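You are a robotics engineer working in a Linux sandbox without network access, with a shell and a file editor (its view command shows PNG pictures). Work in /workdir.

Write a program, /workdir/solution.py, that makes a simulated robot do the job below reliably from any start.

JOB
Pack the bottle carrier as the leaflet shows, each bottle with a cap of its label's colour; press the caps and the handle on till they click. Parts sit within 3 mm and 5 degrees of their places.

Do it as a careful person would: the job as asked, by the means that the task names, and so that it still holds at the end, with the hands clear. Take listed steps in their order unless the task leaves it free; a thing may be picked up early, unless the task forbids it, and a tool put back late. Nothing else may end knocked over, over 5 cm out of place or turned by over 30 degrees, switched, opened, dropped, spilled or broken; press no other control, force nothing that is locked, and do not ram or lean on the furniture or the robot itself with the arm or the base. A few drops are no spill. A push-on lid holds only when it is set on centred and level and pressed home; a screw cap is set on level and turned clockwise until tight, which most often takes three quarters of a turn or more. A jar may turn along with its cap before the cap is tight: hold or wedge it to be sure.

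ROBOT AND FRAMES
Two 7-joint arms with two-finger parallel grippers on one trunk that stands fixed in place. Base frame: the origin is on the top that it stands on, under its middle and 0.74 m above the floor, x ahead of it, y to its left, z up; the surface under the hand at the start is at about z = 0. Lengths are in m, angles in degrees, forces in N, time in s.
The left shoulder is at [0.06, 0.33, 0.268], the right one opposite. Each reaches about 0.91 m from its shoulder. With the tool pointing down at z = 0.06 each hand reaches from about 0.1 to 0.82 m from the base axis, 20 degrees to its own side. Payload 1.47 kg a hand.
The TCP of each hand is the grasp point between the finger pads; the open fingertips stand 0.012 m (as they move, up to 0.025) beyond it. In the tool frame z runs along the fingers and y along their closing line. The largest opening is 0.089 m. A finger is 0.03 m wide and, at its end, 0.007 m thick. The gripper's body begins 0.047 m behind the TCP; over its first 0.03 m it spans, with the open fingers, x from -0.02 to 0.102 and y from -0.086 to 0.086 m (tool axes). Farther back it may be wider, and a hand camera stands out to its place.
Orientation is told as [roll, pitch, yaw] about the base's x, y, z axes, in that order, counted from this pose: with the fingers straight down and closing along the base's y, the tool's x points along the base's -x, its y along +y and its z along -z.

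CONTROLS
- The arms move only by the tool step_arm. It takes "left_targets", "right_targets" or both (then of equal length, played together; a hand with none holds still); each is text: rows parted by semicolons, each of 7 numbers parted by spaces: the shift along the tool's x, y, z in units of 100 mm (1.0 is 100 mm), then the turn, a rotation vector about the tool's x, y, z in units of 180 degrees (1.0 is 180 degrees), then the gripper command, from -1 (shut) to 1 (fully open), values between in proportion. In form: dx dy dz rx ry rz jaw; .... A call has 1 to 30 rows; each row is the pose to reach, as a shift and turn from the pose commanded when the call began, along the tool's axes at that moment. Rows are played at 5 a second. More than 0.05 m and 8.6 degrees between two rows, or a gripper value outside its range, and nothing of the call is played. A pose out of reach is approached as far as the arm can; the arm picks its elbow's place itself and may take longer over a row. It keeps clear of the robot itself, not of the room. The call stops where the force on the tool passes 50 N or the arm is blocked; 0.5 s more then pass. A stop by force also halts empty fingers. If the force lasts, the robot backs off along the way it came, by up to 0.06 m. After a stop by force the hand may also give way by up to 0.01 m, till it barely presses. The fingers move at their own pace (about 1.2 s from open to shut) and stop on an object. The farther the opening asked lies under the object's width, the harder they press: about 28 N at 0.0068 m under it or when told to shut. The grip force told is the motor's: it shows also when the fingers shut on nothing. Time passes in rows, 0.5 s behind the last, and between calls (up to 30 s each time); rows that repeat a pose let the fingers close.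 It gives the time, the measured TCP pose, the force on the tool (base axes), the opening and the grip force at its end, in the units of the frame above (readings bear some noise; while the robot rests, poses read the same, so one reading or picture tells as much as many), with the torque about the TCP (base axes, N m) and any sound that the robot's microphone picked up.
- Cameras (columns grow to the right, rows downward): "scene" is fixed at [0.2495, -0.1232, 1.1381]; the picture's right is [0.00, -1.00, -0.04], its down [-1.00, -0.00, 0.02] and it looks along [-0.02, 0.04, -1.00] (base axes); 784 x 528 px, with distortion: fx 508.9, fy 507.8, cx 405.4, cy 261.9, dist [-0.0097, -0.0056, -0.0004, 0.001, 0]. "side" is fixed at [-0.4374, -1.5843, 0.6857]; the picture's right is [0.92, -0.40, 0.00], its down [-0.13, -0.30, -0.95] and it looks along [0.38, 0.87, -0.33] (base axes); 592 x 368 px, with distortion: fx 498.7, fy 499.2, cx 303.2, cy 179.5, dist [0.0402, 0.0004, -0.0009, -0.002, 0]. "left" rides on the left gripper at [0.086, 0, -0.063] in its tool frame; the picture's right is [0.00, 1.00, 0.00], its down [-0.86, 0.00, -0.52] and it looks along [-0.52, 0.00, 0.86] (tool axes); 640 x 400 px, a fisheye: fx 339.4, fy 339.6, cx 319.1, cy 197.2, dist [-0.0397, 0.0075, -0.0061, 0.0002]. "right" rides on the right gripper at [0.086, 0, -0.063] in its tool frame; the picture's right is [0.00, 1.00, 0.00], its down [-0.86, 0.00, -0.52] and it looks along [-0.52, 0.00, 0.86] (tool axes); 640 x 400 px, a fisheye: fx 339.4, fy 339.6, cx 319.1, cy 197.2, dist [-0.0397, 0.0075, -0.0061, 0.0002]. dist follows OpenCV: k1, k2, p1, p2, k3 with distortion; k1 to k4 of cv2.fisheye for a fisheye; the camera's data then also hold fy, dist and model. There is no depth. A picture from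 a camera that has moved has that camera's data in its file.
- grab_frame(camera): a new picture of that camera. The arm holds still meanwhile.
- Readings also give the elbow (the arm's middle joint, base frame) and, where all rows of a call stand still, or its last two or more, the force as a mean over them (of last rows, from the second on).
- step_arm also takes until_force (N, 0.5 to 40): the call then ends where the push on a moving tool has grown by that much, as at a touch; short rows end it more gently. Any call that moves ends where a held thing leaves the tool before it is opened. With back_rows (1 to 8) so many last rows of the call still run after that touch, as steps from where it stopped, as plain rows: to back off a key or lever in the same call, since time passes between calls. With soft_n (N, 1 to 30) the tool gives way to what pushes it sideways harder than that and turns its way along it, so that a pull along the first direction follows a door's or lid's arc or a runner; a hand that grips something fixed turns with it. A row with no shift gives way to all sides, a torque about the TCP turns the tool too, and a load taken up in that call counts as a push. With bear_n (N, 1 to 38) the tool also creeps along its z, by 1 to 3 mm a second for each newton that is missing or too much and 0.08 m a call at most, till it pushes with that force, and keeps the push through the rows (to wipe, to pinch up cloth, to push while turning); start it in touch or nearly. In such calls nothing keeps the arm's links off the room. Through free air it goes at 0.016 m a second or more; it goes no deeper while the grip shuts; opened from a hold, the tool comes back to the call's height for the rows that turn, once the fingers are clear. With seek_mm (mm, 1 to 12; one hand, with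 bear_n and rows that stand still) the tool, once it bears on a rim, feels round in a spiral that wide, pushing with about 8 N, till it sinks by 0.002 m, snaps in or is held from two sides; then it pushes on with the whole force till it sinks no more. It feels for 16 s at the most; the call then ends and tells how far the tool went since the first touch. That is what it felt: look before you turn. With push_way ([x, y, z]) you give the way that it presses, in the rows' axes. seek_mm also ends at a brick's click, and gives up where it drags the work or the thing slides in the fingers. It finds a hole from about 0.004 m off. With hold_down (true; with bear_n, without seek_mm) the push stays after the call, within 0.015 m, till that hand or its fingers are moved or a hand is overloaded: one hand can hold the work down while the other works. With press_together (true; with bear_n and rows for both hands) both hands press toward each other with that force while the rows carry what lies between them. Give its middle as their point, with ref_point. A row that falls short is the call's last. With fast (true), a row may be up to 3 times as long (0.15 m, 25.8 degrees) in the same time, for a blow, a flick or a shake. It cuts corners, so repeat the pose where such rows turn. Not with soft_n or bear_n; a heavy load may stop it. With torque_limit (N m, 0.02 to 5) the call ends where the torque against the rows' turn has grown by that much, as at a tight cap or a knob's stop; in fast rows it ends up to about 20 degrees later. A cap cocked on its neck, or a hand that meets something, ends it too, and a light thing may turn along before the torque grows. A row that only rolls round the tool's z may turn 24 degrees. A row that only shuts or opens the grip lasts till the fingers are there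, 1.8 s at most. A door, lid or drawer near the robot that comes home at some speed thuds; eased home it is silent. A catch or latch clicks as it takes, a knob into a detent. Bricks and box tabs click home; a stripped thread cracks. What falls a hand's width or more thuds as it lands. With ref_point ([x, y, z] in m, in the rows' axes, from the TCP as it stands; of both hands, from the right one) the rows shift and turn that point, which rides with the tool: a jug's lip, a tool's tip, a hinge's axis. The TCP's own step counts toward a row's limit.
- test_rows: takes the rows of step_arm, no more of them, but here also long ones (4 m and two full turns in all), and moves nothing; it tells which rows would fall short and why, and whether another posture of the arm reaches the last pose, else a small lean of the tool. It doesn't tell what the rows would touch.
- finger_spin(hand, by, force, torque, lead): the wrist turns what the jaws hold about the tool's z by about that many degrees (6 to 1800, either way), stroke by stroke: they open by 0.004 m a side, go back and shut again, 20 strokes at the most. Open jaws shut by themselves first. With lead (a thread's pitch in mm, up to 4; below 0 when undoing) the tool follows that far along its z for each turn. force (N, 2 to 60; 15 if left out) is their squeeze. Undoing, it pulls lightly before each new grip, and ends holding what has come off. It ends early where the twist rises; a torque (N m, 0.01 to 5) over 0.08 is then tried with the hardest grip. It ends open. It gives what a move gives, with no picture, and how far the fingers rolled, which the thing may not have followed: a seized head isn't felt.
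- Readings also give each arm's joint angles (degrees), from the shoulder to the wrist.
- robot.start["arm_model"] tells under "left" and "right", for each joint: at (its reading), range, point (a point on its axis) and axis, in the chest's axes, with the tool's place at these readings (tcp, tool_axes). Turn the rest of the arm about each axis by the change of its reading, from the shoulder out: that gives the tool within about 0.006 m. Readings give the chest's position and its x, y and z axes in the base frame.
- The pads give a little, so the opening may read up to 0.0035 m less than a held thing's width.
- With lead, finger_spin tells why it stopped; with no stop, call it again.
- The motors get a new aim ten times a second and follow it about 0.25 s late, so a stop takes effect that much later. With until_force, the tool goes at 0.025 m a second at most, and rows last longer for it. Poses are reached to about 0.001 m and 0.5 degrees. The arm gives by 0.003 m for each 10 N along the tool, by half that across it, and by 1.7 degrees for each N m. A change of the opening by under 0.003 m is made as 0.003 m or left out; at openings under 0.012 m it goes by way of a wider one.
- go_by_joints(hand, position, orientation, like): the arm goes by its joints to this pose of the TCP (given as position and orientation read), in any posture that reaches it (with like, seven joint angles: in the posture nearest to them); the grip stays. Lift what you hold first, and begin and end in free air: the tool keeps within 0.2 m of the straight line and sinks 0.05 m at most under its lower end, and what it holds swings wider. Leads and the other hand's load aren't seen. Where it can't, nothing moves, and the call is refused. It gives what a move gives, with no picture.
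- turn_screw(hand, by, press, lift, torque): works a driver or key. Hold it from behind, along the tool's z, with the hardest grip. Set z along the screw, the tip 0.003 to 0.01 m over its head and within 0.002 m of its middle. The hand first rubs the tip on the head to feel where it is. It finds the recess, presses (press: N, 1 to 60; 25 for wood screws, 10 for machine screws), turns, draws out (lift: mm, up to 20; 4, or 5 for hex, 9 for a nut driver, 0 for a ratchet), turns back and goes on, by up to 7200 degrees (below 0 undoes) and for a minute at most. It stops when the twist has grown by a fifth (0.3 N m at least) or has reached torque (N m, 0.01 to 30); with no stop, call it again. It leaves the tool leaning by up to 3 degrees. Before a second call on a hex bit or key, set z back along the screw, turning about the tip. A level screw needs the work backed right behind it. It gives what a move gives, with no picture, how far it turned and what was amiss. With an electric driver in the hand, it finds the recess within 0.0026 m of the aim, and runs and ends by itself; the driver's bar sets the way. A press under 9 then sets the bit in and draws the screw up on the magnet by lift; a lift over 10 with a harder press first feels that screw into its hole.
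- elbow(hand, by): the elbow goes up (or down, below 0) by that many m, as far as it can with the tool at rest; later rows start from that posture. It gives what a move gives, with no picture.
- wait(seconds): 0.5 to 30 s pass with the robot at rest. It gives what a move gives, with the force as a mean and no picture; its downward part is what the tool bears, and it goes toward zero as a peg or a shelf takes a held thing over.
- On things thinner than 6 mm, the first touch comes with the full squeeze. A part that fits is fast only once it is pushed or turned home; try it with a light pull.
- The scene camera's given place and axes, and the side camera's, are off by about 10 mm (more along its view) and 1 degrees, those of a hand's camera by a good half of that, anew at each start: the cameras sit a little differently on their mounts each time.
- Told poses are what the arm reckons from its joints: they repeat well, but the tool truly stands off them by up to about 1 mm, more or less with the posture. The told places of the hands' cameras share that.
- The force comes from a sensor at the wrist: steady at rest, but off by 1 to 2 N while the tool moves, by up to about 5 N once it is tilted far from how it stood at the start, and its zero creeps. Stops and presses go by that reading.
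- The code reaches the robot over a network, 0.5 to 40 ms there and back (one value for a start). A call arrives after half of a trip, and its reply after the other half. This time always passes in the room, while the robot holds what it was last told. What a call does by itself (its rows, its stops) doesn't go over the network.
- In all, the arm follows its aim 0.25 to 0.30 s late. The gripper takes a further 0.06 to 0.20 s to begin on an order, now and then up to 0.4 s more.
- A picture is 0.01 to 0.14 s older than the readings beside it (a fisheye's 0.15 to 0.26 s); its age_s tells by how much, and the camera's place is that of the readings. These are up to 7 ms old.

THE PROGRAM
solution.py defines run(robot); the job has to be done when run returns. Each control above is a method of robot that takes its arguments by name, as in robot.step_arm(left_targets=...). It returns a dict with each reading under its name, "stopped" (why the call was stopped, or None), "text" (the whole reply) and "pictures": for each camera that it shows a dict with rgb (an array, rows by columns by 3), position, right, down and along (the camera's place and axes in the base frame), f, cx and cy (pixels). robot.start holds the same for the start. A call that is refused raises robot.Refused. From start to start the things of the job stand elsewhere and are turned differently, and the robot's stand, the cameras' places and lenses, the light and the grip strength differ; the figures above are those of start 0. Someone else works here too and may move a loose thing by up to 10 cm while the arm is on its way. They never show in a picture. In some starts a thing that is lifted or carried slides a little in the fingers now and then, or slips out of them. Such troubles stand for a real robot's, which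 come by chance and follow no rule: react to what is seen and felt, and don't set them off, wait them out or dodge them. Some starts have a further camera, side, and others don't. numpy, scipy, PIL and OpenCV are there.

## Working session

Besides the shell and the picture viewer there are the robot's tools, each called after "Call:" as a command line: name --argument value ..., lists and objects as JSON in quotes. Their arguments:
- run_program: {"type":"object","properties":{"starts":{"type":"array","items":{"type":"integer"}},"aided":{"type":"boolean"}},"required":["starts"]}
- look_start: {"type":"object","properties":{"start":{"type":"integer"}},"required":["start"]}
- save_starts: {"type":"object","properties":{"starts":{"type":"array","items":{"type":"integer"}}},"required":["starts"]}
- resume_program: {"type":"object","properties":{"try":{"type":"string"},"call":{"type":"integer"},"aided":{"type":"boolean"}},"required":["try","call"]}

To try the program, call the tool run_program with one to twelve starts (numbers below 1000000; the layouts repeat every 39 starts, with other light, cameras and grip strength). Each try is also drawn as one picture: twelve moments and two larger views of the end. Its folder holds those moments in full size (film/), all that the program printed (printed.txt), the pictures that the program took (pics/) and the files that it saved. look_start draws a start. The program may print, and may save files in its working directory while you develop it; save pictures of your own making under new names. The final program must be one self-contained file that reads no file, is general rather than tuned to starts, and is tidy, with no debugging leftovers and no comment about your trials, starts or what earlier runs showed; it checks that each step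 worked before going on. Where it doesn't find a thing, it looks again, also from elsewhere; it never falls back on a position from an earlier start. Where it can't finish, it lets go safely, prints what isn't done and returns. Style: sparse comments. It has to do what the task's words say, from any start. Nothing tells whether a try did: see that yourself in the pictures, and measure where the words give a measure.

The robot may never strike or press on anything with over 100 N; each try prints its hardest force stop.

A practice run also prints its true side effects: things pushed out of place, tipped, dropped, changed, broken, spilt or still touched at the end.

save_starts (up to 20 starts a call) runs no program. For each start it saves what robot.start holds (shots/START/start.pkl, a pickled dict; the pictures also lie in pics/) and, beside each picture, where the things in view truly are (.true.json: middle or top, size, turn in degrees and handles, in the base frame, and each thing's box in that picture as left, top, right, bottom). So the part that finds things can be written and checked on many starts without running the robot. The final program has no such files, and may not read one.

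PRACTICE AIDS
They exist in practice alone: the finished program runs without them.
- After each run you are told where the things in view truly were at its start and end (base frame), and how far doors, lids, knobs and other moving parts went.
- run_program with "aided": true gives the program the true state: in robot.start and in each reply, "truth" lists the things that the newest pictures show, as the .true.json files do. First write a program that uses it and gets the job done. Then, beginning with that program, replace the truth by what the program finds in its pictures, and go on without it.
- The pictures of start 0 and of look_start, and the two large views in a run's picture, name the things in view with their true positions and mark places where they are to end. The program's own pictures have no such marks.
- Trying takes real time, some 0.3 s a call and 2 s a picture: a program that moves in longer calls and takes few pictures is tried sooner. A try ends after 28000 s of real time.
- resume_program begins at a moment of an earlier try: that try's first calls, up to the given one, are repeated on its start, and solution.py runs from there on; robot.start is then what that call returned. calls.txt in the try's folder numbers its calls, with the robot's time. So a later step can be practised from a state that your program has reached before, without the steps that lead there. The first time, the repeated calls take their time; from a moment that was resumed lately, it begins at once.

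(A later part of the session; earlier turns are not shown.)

View /workdir/runs/052_start71/film.png

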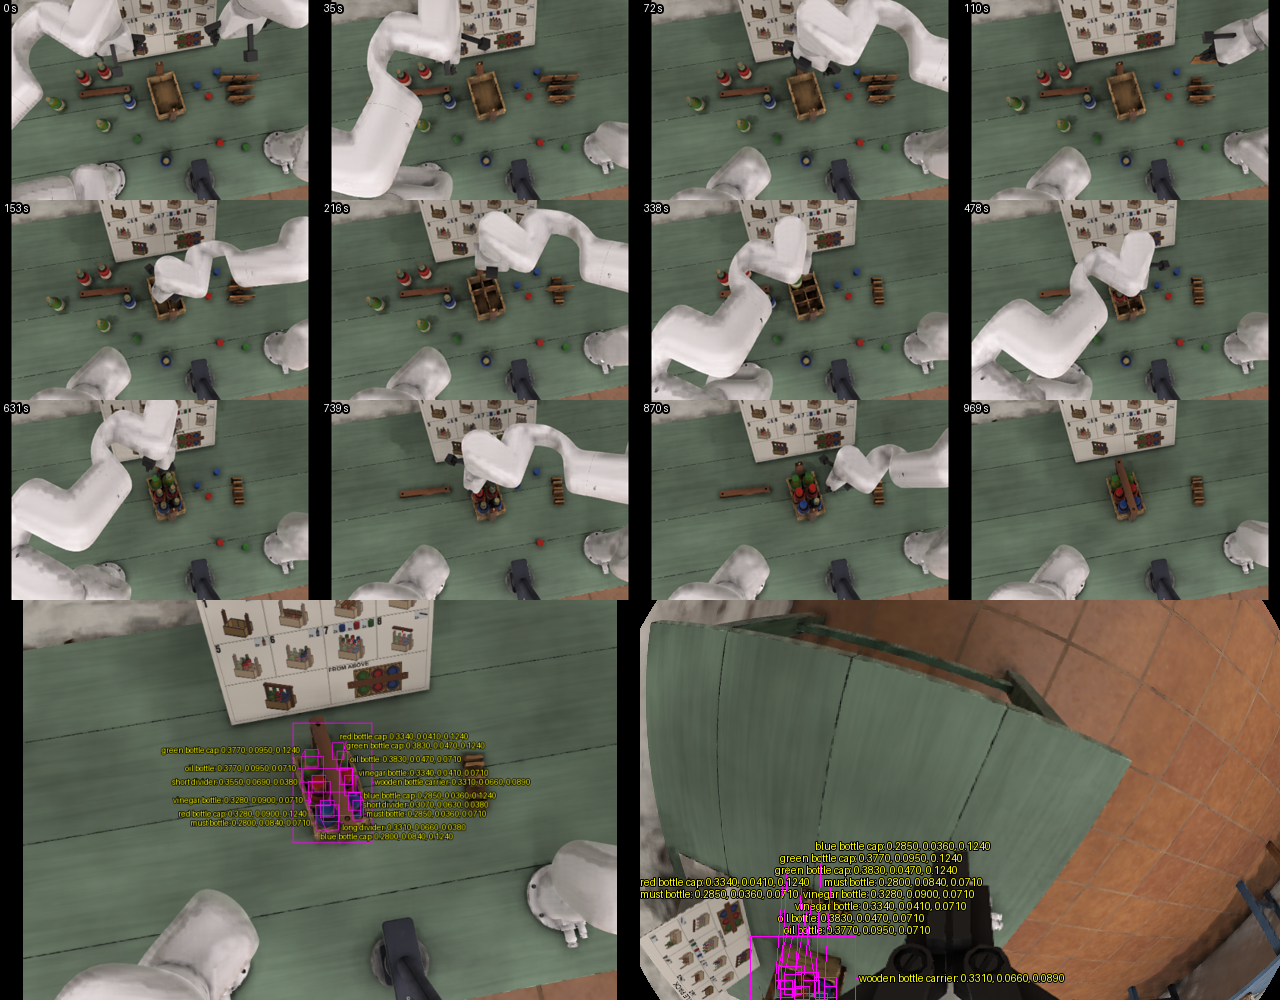

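```bash
cd /workdir; grep -vE "elbow|see |grip 0" runs/052_start73/log.txt | sed -n '/pack long/,/pack short/p' | cut -c1-170 | head -70
```

```text
[72 t101 p14] pack long divider
[78 t114 p15] go_over ===== long divider right lon(402,-191) direct [  0.38  17.33   0.07 -77.19  30.  ]
[82 t122 p16] measure long divider [-1.04  0.1   0.01 -0.   -0.   -0.08]
[85 t126 p16] slot ('long', 0.04) False
[91 t135 p17]    end 0.4
[95 t144 p18] measure carrier [ 0.17 -0.72  0.16 -0.02 -0.05  0.12]
[95 t144 p18] go_to_seat [ 0.4  58.07  0.16 26.09 30.1 ]
[98 t149 p18]    rim -1.0 at [-9.25 19.62 63.66] rot [-0.19  0.05 -0.17] F [-0.   0.   0.1] M [-0.01 -0.   -0.01]
[101 t152 p18]    rim 1.0 at [ 9.54 19.26 63.65] rot [-0.19  0.05 -0.07] F [ 0.01 -0.1   0.7 ] M [ 0.05 -0.01  0.01]
[107 t157 p18]    peck 6.0 at [-2.21  0.6  59.73] rot [-0.01  2.85 -0.07] F [ 0.11 -0.09 -0.1 ] M [ 0.01 -0.02  0.  ]
[109 t158 p18]    peck 6.5 at [ 0.6  -0.7  62.62] rot [0.07 3.15 0.17] F [1.12 0.82 3.4 ] M [ 0.05  0.23 -0.09]
[112 t160 p18]    peck 6.5 at [ 0.5   1.05 61.83] rot [ 0.08  3.05 -0.23] F [1.14 0.62 2.7 ] M [ 0.04  0.21 -0.07]
[115 t163 p18]    peck 6.5 at [-0.29 -1.56 61.43] rot [-0.03  3.05  0.53] F [0.38 0.24 2.2 ] M [ 0.02  0.17 -0.02]
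[118 t165 p18]    peck 6.5 at [-0.77 -0.06 61.05] rot [-0.02  2.85  0.13] F [ 0.21 -0.08  0.9 ] M [0.01 0.07 0.01]
[119 t166 p18]    level 0.0 at [-1.1  -0.43 57.36] rot [-0.02  0.45  0.23] F [1.9  0.09 2.8 ] M [ 0.01  0.2  -0.04]
[119 t166 p18] !! long divider: the long divider turned in the fingers
[119 t166 p18] pack long divider
[126 t172 p19]    end -0.4
[130 t179 p20] measure carrier [-0.48 -0.24  0.23  0.    0.02 -0.06]
[130 t179 p20] go_to_seat [ 0.4  58.14  0.16 25.82 30.1 ]
[133 t185 p20]    rim -1.0 at [-9.21 19.1  57.85] rot [-0.17  0.02  0.2 ] F [-0.47 -0.35  0.7 ] M [0.02 0.04 0.05]
[136 t187 p20]    rim 1.0 at [ 9.04 19.39 65.46] rot [-0.08 -0.08  0.25] F [-0.01  0.1   0.3 ] M [-0.01 -0.01  0.01]
[141 t193 p20]    rim -1.0 at [-9.45 19.77 62.98] rot [ 0. -0. -0.] F [0.1  0.01 0.2 ] M [ 0.01  0.02 -0.01]
[144 t196 p20]    rim 1.0 at [ 8.94 19.91 63.68] rot [ 0. -0. -0.] F [ 0.  -0.   0.4] M [-0.01 -0.01 -0.02]
[148 t199 p20]    peck 6.0 at [-0.95 -0.3  59.94] rot [0.26 2.71 0.06] F [ 0.01 -0.1  -0.  ] M [ 0.01 -0.01  0.01]
[150 t200 p20]    peck 6.5 at [-0.25  0.18 62.14] rot [-0.08  3.11 -0.16] F [ 0.72 -0.12  2.3 ] M [0.01 0.19 0.03]
[153 t203 p20]    peck 6.5 at [-0.59  1.48 61.14] rot [-0.07  3.11 -0.66] F [0.22 0.73 2.3 ] M [ 0.03  0.25 -0.07]
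[156 t205 p20]    peck 6.5 at [ 0.19 -0.75 61.06] rot [-0.17  2.91  0.09] F [0.39 0.14 0.8 ] M [ 0.    0.09 -0.01]
[157 t206 p20]    level 0.0 at [ 1.53 -1.16 57.31] rot [-0.08  0.51  0.24] F [2.21 0.03 4.  ] M [-0.02  0.27  0.  ]
[157 t206 p20] !! long divider: the long divider turned in the fingers
[157 t206 p20] pack long divider
[159 t208 p20] !! long divider: the long divider cannot be brought to its seat
[159 t208 p20] pack long divider
[169 t218 p21]    end 0.2
[173 t232 p21] set_down lon(465,-490) [  0.47 -22.12   0.26  -7.88  33.79]
[177 t235 p22] go_over ===== long divider right lon(465,-490) direct [  0.47 -22.07   0.06  -7.38  30.  ]
[181 t244 p23] measure long divider [ 2.93  0.18 -0.08 -0.02 -0.   -0.49]
[195 t261 p24]    end -0.0
[199 t268 p25] measure carrier [ 0.3   0.06 -0.22  0.02 -0.01  0.26]
[199 t268 p25] go_to_seat [ 0.4  58.3   0.16 24.99 30.  ]
[202 t273 p25]    rim -1.0 at [-8.67 19.4  64.02] rot [-0.07 -0.02  0.1 ] F [ 0.02 -0.2  -0.  ] M [ 0.   -0.01  0.01]
[205 t276 p25]    rim 1.0 at [ 9.03 19.71 64.17] rot [-0.07 -0.02  0.1 ] F [-0.  -0.   0.6] M [ 0.    0.   -0.01]
[209 t279 p25]    peck 6.0 at [-0.91 -0.37 59.55] rot [0.02 2.55 0.15] F [-0.2  -0.02  0.4 ] M [0.02 0.02 0.01]
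[211 t281 p25]    peck 6.5 at [ 0.09 -0.25 60.28] rot [0.02 2.55 0.15] F [-0.11  0.09  0.1 ] M [0. 0. 0.]
[212 t281 p25]    level 0.0 at [-0.06 -0.12 54.43] rot [ 0.02 -0.15 -0.05] F [ 0.01 -0.1  -0.4 ] M [0.01 0.01 0.  ]
[213 t283 p25]    down 1.2 at [ 0.32  0.06 36.13] rot [ 0.02 -0.15 -0.05] F [0. 0. 0.] M [-0.01  0.02 -0.01]
[221 t300 p25]    height 2.6
[221 t300 p25] pack short divider
```

```bash
cd /workdir && for s in 69 70; do grep -B4 -A8 "not where it was" runs/052_start$s/log.txt | grep -v elbow | cut -c1-150; echo; done; grep -B9 -A9 "did not go in" runs/052_start90/log.txt | grep -v elbow | cut -c1-150; for d in runs/052_start*; do echo -n "$(basename $d): "; sed -n '/pack handle/,$p' $d/log.txt | grep -E "snap|height" | awk '{printf "%s %s; ", $(NF-1), $NF}'; echo; done
```

```text
[368 t585 p50]    push 0.0 at [-0.69 -0.87 -0.68] rot [-0.13  0.45 -0.11] F [ 0.16 -0.12  0.1 ] M [0.   0.02 0.  ]
[369 t586 p50] grip 0.027 0.0272 0.0
[370 t588 p50] pack green cap
[374 t594 p51] go_over ===== green cap left gcap(330,-201) direct [  0.6  -63.05   0.03   3.07   0.  ]
[378 t604 p52] !! green cap: the green cap is not where it was
[378 t604 p52] pack green cap
[383 t611 p53] see left ~gcap(273,-176)63
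[387 t619 p54] go_over ===== green cap left gcap(273,-176) direct [  0.55 -67.16   0.03   7.14  -0.  ]
[391 t629 p55] measure green cap [-0.61 -0.31 -0.66  0.    0.   -0.  ]
[394 t632 p55] grip 0 0.0231 27.9
[399 t638 p56] check_load 0.85 [ 0.72 -0.08 29.5   0.02  0.1  -0.  ] 0.0231
[399 t638 p56] measure bottle [-0.22 -0.18 -0.01  0.   -0.    0.  ]
[403 t643 p57] check_load 0.6 [ 0.72 -0.01 29.41  0.01  0.1  -0.  ] 0.0231

[542 t892 p71]    heard snap
[543 t893 p71]    height 1.9
[543 t893 p71] pack blue cap
[567 t929 p72] go_over ===== blue cap left bcap(268,-37) direct [  0.42 -60.5    0.03 -14.37 -10.  ]
[571 t939 p73] !! blue cap: the blue cap is not where it was
[571 t939 p73] pack blue cap
[576 t949 p74] see left +bcap(345,-18) -bcap(268,-37)
[580 t960 p75] go_over ===== blue cap left bcap(345,-18) direct [  0.45 -50.79   0.03 -24.19 -10.  ]
[584 t969 p76] measure blue cap [-0.9  -0.52 -0.48  0.    0.   -0.  ]
[587 t972 p76] grip 0 0.0233 27.9
[592 t981 p77] check_load 0.69 [ 2.34 -0.18 32.72  0.02 10.2  -0.  ] 0.0233
[592 t981 p77] measure bottle [-0.96 -0.33  0.05  0.   -0.    0.  ]
[596 t985 p78] check_load 0.87 [ 2.31 -0.19 32.73  0.01 10.19 -0.  ] 0.0233

[642 t1017 p86] check_load 0.86 [-27.79  -0.06  25.89   0.02   0.57   0.12] 0.024
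[646 t1021 p87] check_load 0.75 [-28.35  -0.07  25.76   0.02   1.13   0.11] 0.024
[646 t1021 p87] measure carrier [ 0.04  0.08 -0.21 -0.   -0.02  0.16]
[646 t1021 p87] go_to_seat [  0.15 -24.52   0.22 -85.47  -0.57]
[649 t1025 p87]    push 0.0 at [-0.55  0.2  10.2 ] rot [ 0.02 -0.01  0.13] F [-0.45 -0.8   0.6 ] M [-0.02 -0.02 -0.03]
[652 t1027 p87]    push 1.0 at [ 0.17  1.84 11.15] rot [ 0.12 -0.31  0.13] F [-0.09 -0.35  0.4 ] M [ 0.02 -0.02 -0.01]
[655 t1030 p87]    push 0.0 at [-0.69  0.13  9.75] rot [-0.18  0.09  0.04] F [-0.28 -0.1   0.7 ] M [ 0.01  0.03 -0.  ]
[658 t1033 p87]    push -1.0 at [-0.32 -0.64 10.85] rot [-0.18  0.09  0.14] F [-0.15 -0.16 -0.1 ] M [-0.    0.04 -0.01]
[661 t1036 p87]    push -0.0 at [ 1.23  0.35 11.45] rot [-0.18  0.09  0.14] F [ 0.13 -0.06  0.7 ] M [-0.02 -0.01 -0.01]
[662 t1037 p87] !! handle: the handle did not go in
[662 t1037 p87] pack handle
[663 t1037 p87] grip 0 0.024 28.3
[668 t1041 p88] check_load 0.86 [-27.63  -0.05  25.71   0.06   0.99   0.17] 0.024
[672 t1045 p89] check_load 0.77 [-27.6   -0.06  25.8    0.06   1.64   0.15] 0.024
[672 t1045 p89] measure carrier [-0.43 -0.02  0.05  0.   -0.02  0.07]
[672 t1045 p89] go_to_seat [  0.15 -24.65   0.22 -85.24  -0.99]
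[676 t1050 p89]    push 0.0 at [ 0.04  0.39 -0.71] rot [-0.24 -0.32  0.05] F [-1.64 -1.34  4.5 ] M [ 0.   -0.3  -0.08]
[677 t1053 p89]    heard snap
[678 t1054 p89] grip 0.032 0.032 0.1
052_start166: heard snap; height 0.1; 
052_start69: heard snap; height -0.4; 
052_start70: heard snap; height -0.1; 
052_start71: heard snap; height -0.4; 
052_start73: heard snap; height 0.7; 
052_start74: heard snap; height 0.0; 
052_start75: heard snap; height -0.1; 
052_start76: heard snap; height -0.4; 
052_start77: heard snap; height 0.2; 
052_start78: heard snap; height -0.2; 
052_start79: heard snap; height -0.2; 
052_start90: heard snap; height 0.1; 
```

```bash
cd /workdir && cat src/a_geom.py src/b_vision.py
```

```text
"""Packs the bottle carrier: dividers, bottles, caps and handle, in the leaflet's order."""
import collections
import contextlib
import copy
import functools
import heapq
import itertools

import cv2
import numpy as np
from scipy.spatial.transform import Rotation

HANDS = ("left", "right")
DOWN = np.diag([-1.0, 1.0, -1.0])
EX, EY, EZ = np.eye(3)


# ---------------------------------------------------------------- poses

def unit(v):
    return v / (np.linalg.norm(v, axis=-1, keepdims=True) + 1e-12)


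def circle(n):
    a = np.linspace(0, 2 * np.pi, n, endpoint=False)
    return np.stack([np.cos(a), np.sin(a), 0 * a], 1)


def pose(p=(0, 0, 0), R=None):
    T = np.eye(4)
    T[:3, 3] = p
    if R is not None:
        T[:3, :3] = R
    return T


def shift(x=0.0, y=0.0, z=0.0):
    return pose((x, y, z))


def turn(axis, degrees):
    return pose(R=Rotation.from_rotvec(np.radians(degrees) * np.asarray(axis)).as_matrix())


def planar(x, y, yaw=0.0, z=0.0):
    return shift(x, y, z) @ turn(EZ, yaw)


def inv(T):
    return pose(-T[:3, :3].T @ T[:3, 3], T[:3, :3].T)


def apply(T, P):
    return np.asarray(P, float) @ T[:3, :3].T + T[:3, 3]


def to_vec(T):
    return np.r_[T[:3, 3], Rotation.from_matrix(T[:3, :3]).as_rotvec()]


def from_vec(v):
    return pose(v[:3], Rotation.from_rotvec(v[3:]).as_matrix())


def twist(F):
    """Maps a small motion of the frame F to the same motion in the frame that F is told in."""
    R = F[:3, :3]
    return np.block([[R, np.cross(F[:3, 3], R.T).T], [np.zeros((3, 3)), R]])


def yaw_of(T):
    return np.degrees(np.arctan2(T[1, 0], T[0, 0]))


def apart(A, B):
    """Distance in m and angle in degrees between two poses."""
    v = to_vec(inv(A) @ B)
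    return np.linalg.norm(v[:3]), np.degrees(np.linalg.norm(v[3:]))


def blend(A, B, s):
    return A @ from_vec(s * to_vec(inv(A) @ B))


def read_pose(reply, hand):
    R = Rotation.from_euler("xyz", reply[hand + "_orientation"], degrees=True).as_matrix()
    return pose(reply[hand + "_position"], R @ DOWN)


def angles_of(T):
    return Rotation.from_matrix(T[:3, :3] @ DOWN).as_euler("xyz", degrees=True).tolist()


# ---------------------------------------------------------------- solids

class Box:
    def __init__(self, x, y, z, skin, bevel=0.0):
        lo, hi = np.sort([x, y, z], axis=1).T
        self.mid, self.half = (lo + hi) / 2, (hi - lo) / 2
        self.skin, self.bevel = skin, bevel

    def depth(self, eye, rays):
        """How far along each ray it is hit."""
        k = 1 / np.where(np.abs(rays) < 1e-9, 1e-9, rays)
        mid, half = (self.mid - eye) * k, np.abs(self.half * k)
        near, far = (mid - half).max(-1), (mid + half).min(-1)
        return np.where((near < far) & (near > 0), near, np.inf)

    def distance(self, P):
        d = np.abs(P - self.mid) - self.half
        return np.linalg.norm(np.maximum(d, 0), axis=-1) + np.minimum(d.max(-1), 0)

    def surface(self, step):
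        """Points of the surface, with outward normals as long as the area they stand for."""
        out = []
        for a, s in itertools.product(range(3), (-1, 1)):
            n = np.maximum(np.ceil(2 * self.half / step), 1).astype(int)
            ticks = [(np.arange(k) + 0.5) * 2 / k - 1 for k in n]
            ticks[a] = [s]
            P = np.array(list(itertools.product(*ticks))) * self.half + self.mid
            area = 4 * self.half.prod() / self.half[a] / len(P)
            out.append(np.stack([P, 0 * P + s * area * np.eye(3)[a]]))
        return np.concatenate(out, 1)

    def cloud(self, step):
        """Points of the surface, edges included."""
        ticks = [np.linspace(-1, 1, 2 + int(2 * h / step)) for h in self.half]
        P = np.stack(np.meshgrid(*ticks), -1).reshape(-1, 3)
        return P[np.abs(P).max(1) > 0.999] * self.half + self.mid

    def outline(self, eye, step):
        """Points of the silhouette, with its tangents and outward normals."""
        out, core, rel = [], self.half - self.bevel, eye - self.mid
        for a, b, c in ((0, 1, 2), (1, 2, 0), (2, 0, 1)):
            for sb, sc in itertools.product((-1, 1), repeat=2):
                if (sb * rel[b] > core[b]) == (sc * rel[c] > core[c]):
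                    continue
                n = max(1, int(2 * core[a] / step))
                P = np.zeros((n, 3))
                P[:, a] = (np.arange(n) + 0.5 - n / 2) * 2 * core[a] / n
                P[:, b], P[:, c] = sb * core[b], sc * core[c]
                T = np.tile(np.eye(3)[a], (n, 1))
                N = unit(np.cross(T, P - rel))
                N *= np.sign(sb * N[:, b] + sc * N[:, c])[:, None]
                out.append(np.stack([self.mid + P + self.bevel * N, T, N]))
        return np.concatenate(out, 1) if out else np.zeros((3, 0, 3))


class Rod:
    """An upright cylinder."""

    def __init__(self, r, z, skin, bevel=0.0, x=0.0):
        self.mid = np.array([x, 0, (z[0] + z[1]) / 2])
        self.half = np.array([r, r, abs(z[1] - z[0]) / 2])
        self.skin, self.bevel = skin, bevel

    def depth(self, eye, rays):
        e = eye - self.mid
        a = (rays[..., :2] ** 2).sum(-1) + 1e-12
        b = rays[..., :2] @ e[:2] / a
        disc = b * b - (e[:2] @ e[:2] - self.half[0] ** 2) / a
        root = np.sqrt(np.maximum(disc, 0))
        k = 1 / np.where(np.abs(rays[..., 2]) < 1e-9, 1e-9, rays[..., 2])
        near = np.maximum(-b - root, -e[2] * k - np.abs(self.half[2] * k))
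        far = np.minimum(-b + root, -e[2] * k + np.abs(self.half[2] * k))
        return np.where((disc > 0) & (near < far) & (near > 0), near, np.inf)

    def distance(self, P):
        Q = P - self.mid
        side = np.hypot(Q[..., 0], Q[..., 1]) - self.half[0]
        end = np.abs(Q[..., 2]) - self.half[2]
        return np.hypot(np.maximum(side, 0), np.maximum(end, 0)) + np.minimum(np.maximum(side, end), 0)

    def surface(self, step):
        r, h = self.half[0], self.half[2]
        U, n = circle(max(8, int(2 * np.pi * r / step))), int(np.ceil(2 * h / step))
        out = [(r * U + EZ * h * (2 * i + 1 - n) / n, U * 4 * np.pi * r * h / n / len(U)) for i in range(n)]
        out += [(k * r * U + s * h * EZ, 0 * U + s * EZ * np.pi * r * r / 2 / len(U))
                for s in (-1, 1) for k in (0.5, 0.87)]
        P, N = np.concatenate(out, 1)
        return np.stack([P + self.mid, N])

    def cloud(self, step):
        rim = self.half[0] * circle(max(8, int(2 * np.pi * self.half[0] / step)))
        heights = np.linspace(-1, 1, 2 + int(2 * self.half[2] / step)) * self.half[2]
        return np.concatenate([rim + z * EZ for z in heights] + [rim / 2 + heights[-1] * EZ]) + self.mid

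    def outline(self, eye, step):
        r, h, rel = self.half[0] - self.bevel, self.half[2] - self.bevel, eye - self.mid
        out_way = circle(max(12, int(2 * np.pi * r / step)))
        rows = []
        for s in (-1, 1):
            U = out_way[(out_way @ rel > r) != (s * rel[2] > h)]
            rows.append((r * U + s * h * EZ, np.cross(EZ, U), U + s * EZ))
        away = np.hypot(rel[0], rel[1])
        if away > r:
            n = max(1, int(2 * h / step))
            for s in (-1, 1):
                b = np.arctan2(rel[1], rel[0]) + s * np.arccos(r / away)
                U = np.tile([np.cos(b), np.sin(b), 0], (n, 1))
                rows.append((r * U + np.outer((np.arange(n) + 0.5 - n / 2) * 2 * h / n, EZ), U * 0 + EZ, U))
        P, T, U = (np.concatenate(v) for v in zip(*rows))
        N = unit(np.cross(T, P - rel))
        N *= np.sign((N * U).sum(1))[:, None]
        return np.stack([self.mid + P + self.bevel * N, T, N])


class Ring(Rod):
    """The border of a round mark on a level face; or of a band round a rod, at its top (1) or foot (-1)."""

    def __init__(self, r, z, skin, border=0):
        super().__init__(r, (z, z + 1e-5), skin)
        self.border = border

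    def outline(self, eye, step):
        U = circle(max(16, int(2 * np.pi * self.half[0] / step)))
        U = U[U @ unit((eye - self.mid) * (1, 1, 0)) > 0.5] if self.border else U
        P, T = self.mid + self.half[0] * U, np.cross(EZ, U)
        N = unit(np.cross(T, P - eye))
        return np.stack([P, T, N * np.sign((N * (self.border * EZ if self.border else U)).sum(1))[:, None]])


class Hole(Ring):
    """The border of a round hole in a level face."""

    def __init__(self, r, x, z, skin):
        super().__init__(r, z, skin)
        self.mid[0] = x

    def outline(self, eye, step):
        P, T, N = super().outline(eye, step)
        return np.stack([P, T, -N])


# ---------------------------------------------------------------- cameras

LENS = shift(0.0859, 0.0, -0.0638) @ turn(EY, -31.165) @ turn(EZ, 90)


class Guess:
    """A pose that is being estimated, with what is known about it beforehand."""

    def __init__(self, T, spread):
        self.T = T.copy()
        self.expect(spread)

    def expect(self, spread, frame=np.eye(4)):
        """Spread in m and degrees, along the axes of a frame that is told in the pose's own; zero fixes an axis."""
        root = twist(inv(frame)) / np.maximum(np.r_[spread[:3], np.radians(spread[3:])], 1e-7)[:, None]
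        self.prior, self.info = self.T.copy(), root.T @ root


def ramp(v, lo, hi):
    return np.clip((v - lo) / (hi - lo), 0, 1)


def balance(rgb):
    """The picture in units of the colour of the green table top."""
    v = cv2.blur(rgb, (5, 5))[::4, ::4].reshape(-1, 3) + 1
    tone = np.log(v[:, ::2] / v[:, 1:2])
    greenish = (tone < (-0.02, 0)).all(1) & (tone > (-0.4, -0.5)).all(1) & (v[:, 1] > 40)
    top = greenish if greenish.sum() > 50 else np.ones(len(v), bool)
    for width in (0.1, 0.06):
        off = np.linalg.norm(tone - np.median(tone[top], 0), axis=1)
        top = top & (off <= max(width, np.percentile(off[top], 20)))
    r, b = np.exp(np.median(tone[top], 0))
    return rgb / (np.array([r, 1, b]) * np.percentile(v[top, 1], 65)).astype(np.float32)


def classify(image):
    """How much each pixel looks like each material."""
    v = cv2.GaussianBlur(image, (0, 0), 0.8) + 0.05
    r, b, light = np.log(v[..., 0] / v[..., 1]), np.log(v[..., 2] / v[..., 1]), v.max(-1)
    lit = ramp(light, 0.12, 0.25)
    red = ramp(r + 1.5 * b, 0.45, 0.7) * ramp(r, 0.42, 0.6) * lit
    grey = ramp(np.hypot(r - 0.15, b - 0.17), 0.22, 0.12) * ramp(r + b, 0.1, 0.2)
    return {
        "table": ramp(np.hypot(r, b), 0.16, 0.08) * ramp(r + b, 0.2, 0.1) * ramp(light, 0.25, 0.45),
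        "red": red,
        "blue": ramp(b - r, 0.2, 0.4) * ramp(b, 0.22, 0.38) * lit,
        "green": ramp(r + b, -0.11, -0.25) * ramp(r, 0.32, 0.22) * lit,
        "wood": ramp(r - b, 0.25, 0.45) * ramp(r, 0.2, 0.3) * (1 - red) * lit,
        "paper": grey * ramp(light, 0.8, 1.2),
        "ink": ramp(r - b, 0.1, 0.2) * ramp(r, 0.18, 0.26) + ramp(np.hypot(r, b), 0.3, 0.45) * (r < 0.18),
        "black": ramp(light, 0.85, 0.6),
    }


class Shot:
    """One picture. Its camera stands at base @ error @ lens @ mount."""

    def __init__(self, pic, mount, hand=None, tool=None, gap=0.0):
        self.image = balance(np.asarray(pic["rgb"], np.float32)[..., :3])
        self.looks = classify(self.image)
        self.size = np.array(self.image.shape[1::-1])
        self.f = np.array([pic["f"], pic.get("fy", pic["f"])])
        self.c = np.array([pic["cx"], pic["cy"]])
        self.k = np.r_[np.asarray(pic.get("dist", []), float), np.zeros(5)][:5]
        self.fisheye = pic.get("model") == "fisheye"
        self.hand, self.gap, self.mount = hand, gap, mount
        self.lens = LENS if hand else np.eye(4)
        u, _, v = np.linalg.svd(np.stack([pic["right"], pic["down"], pic["along"]], 1))
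        self.base = tool if hand else pose(pic["position"], u @ v)
        self.error = Guess(np.eye(4), (0.0005,) * 3 + (0.1,) * 3)

    @property
    def tool(self):
        return self.base @ self.error.T

    @property
    def camera(self):
        return self.tool @ self.lens @ self.mount.T

    def pixel(self, X):
        """Pixels of points given in the camera's frame."""
        k = self.k
        if self.fisheye:
            r = np.hypot(X[..., 0], X[..., 1]) + 1e-12
            t = np.minimum(np.arctan2(r, X[..., 2]), 1.45)
            q = t * t
            m = X[..., :2] * (t * (1 + q * (k[0] + q * (k[1] + q * (k[2] + q * k[3])))) / r)[..., None]
        else:
            m = X[..., :2] / np.maximum(X[..., 2:], 1e-3)
            q = np.minimum((m * m).sum(-1, keepdims=True), 2.0)
            m = m * (1 + q * (k[0] + q * (k[1] + q * k[4])) + 2 * (m @ k[[3, 2]])[..., None]) + q * k[[3, 2]]
        return m * self.f + self.c

    def project(self, P):
        return self.pixel(apply(inv(self.camera), P))

    def rays(self, uv):
        """Directions of pixels in the base frame."""
        m = (np.asarray(uv, float) - self.c) / self.f
        d = np.linalg.norm(m, axis=-1, keepdims=True) + 1e-12
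        t, k = d.copy(), self.k
        for _ in range(6):
            q = t * t
            t = d / (1 + q * (k[0] + q * (k[1] + (q * (k[2] + q * k[3]) if self.fisheye else 0))))
        t = t if self.fisheye else np.arctan(t)
        return np.concatenate([m / d * np.sin(t), np.cos(t)], -1) @ self.camera[:3, :3].T

    def on_plane(self, uv, z):
        d, eye = self.rays(uv), self.camera[:3, 3]
        return eye + d * (z - eye[2]) / np.minimum(d[..., 2:], -1e-3)

    def inside(self, uv, margin=0):
        ok = ((uv > margin) & (uv < self.size - 1 - margin)).all(-1)
        return ok & (np.linalg.norm((uv - self.c) / self.f, axis=-1) < 1.0) if self.fisheye else ok


def sample(image, uv):
    """Bilinear samples at uv of any shape."""
    flat = uv.reshape(-1, 2).astype(np.float32)
    n = len(flat)
    flat = np.r_[flat, np.zeros((-n % 1024 + 1024 * (n == 0), 2), np.float32)].reshape(-1, 1024, 2)
    out = cv2.remap(image, flat, None, cv2.INTER_LINEAR, borderMode=cv2.BORDER_REPLICATE)
    return out.reshape((-1,) + image.shape[2:])[:n].reshape(uv.shape[:-1] + image.shape[2:])
```

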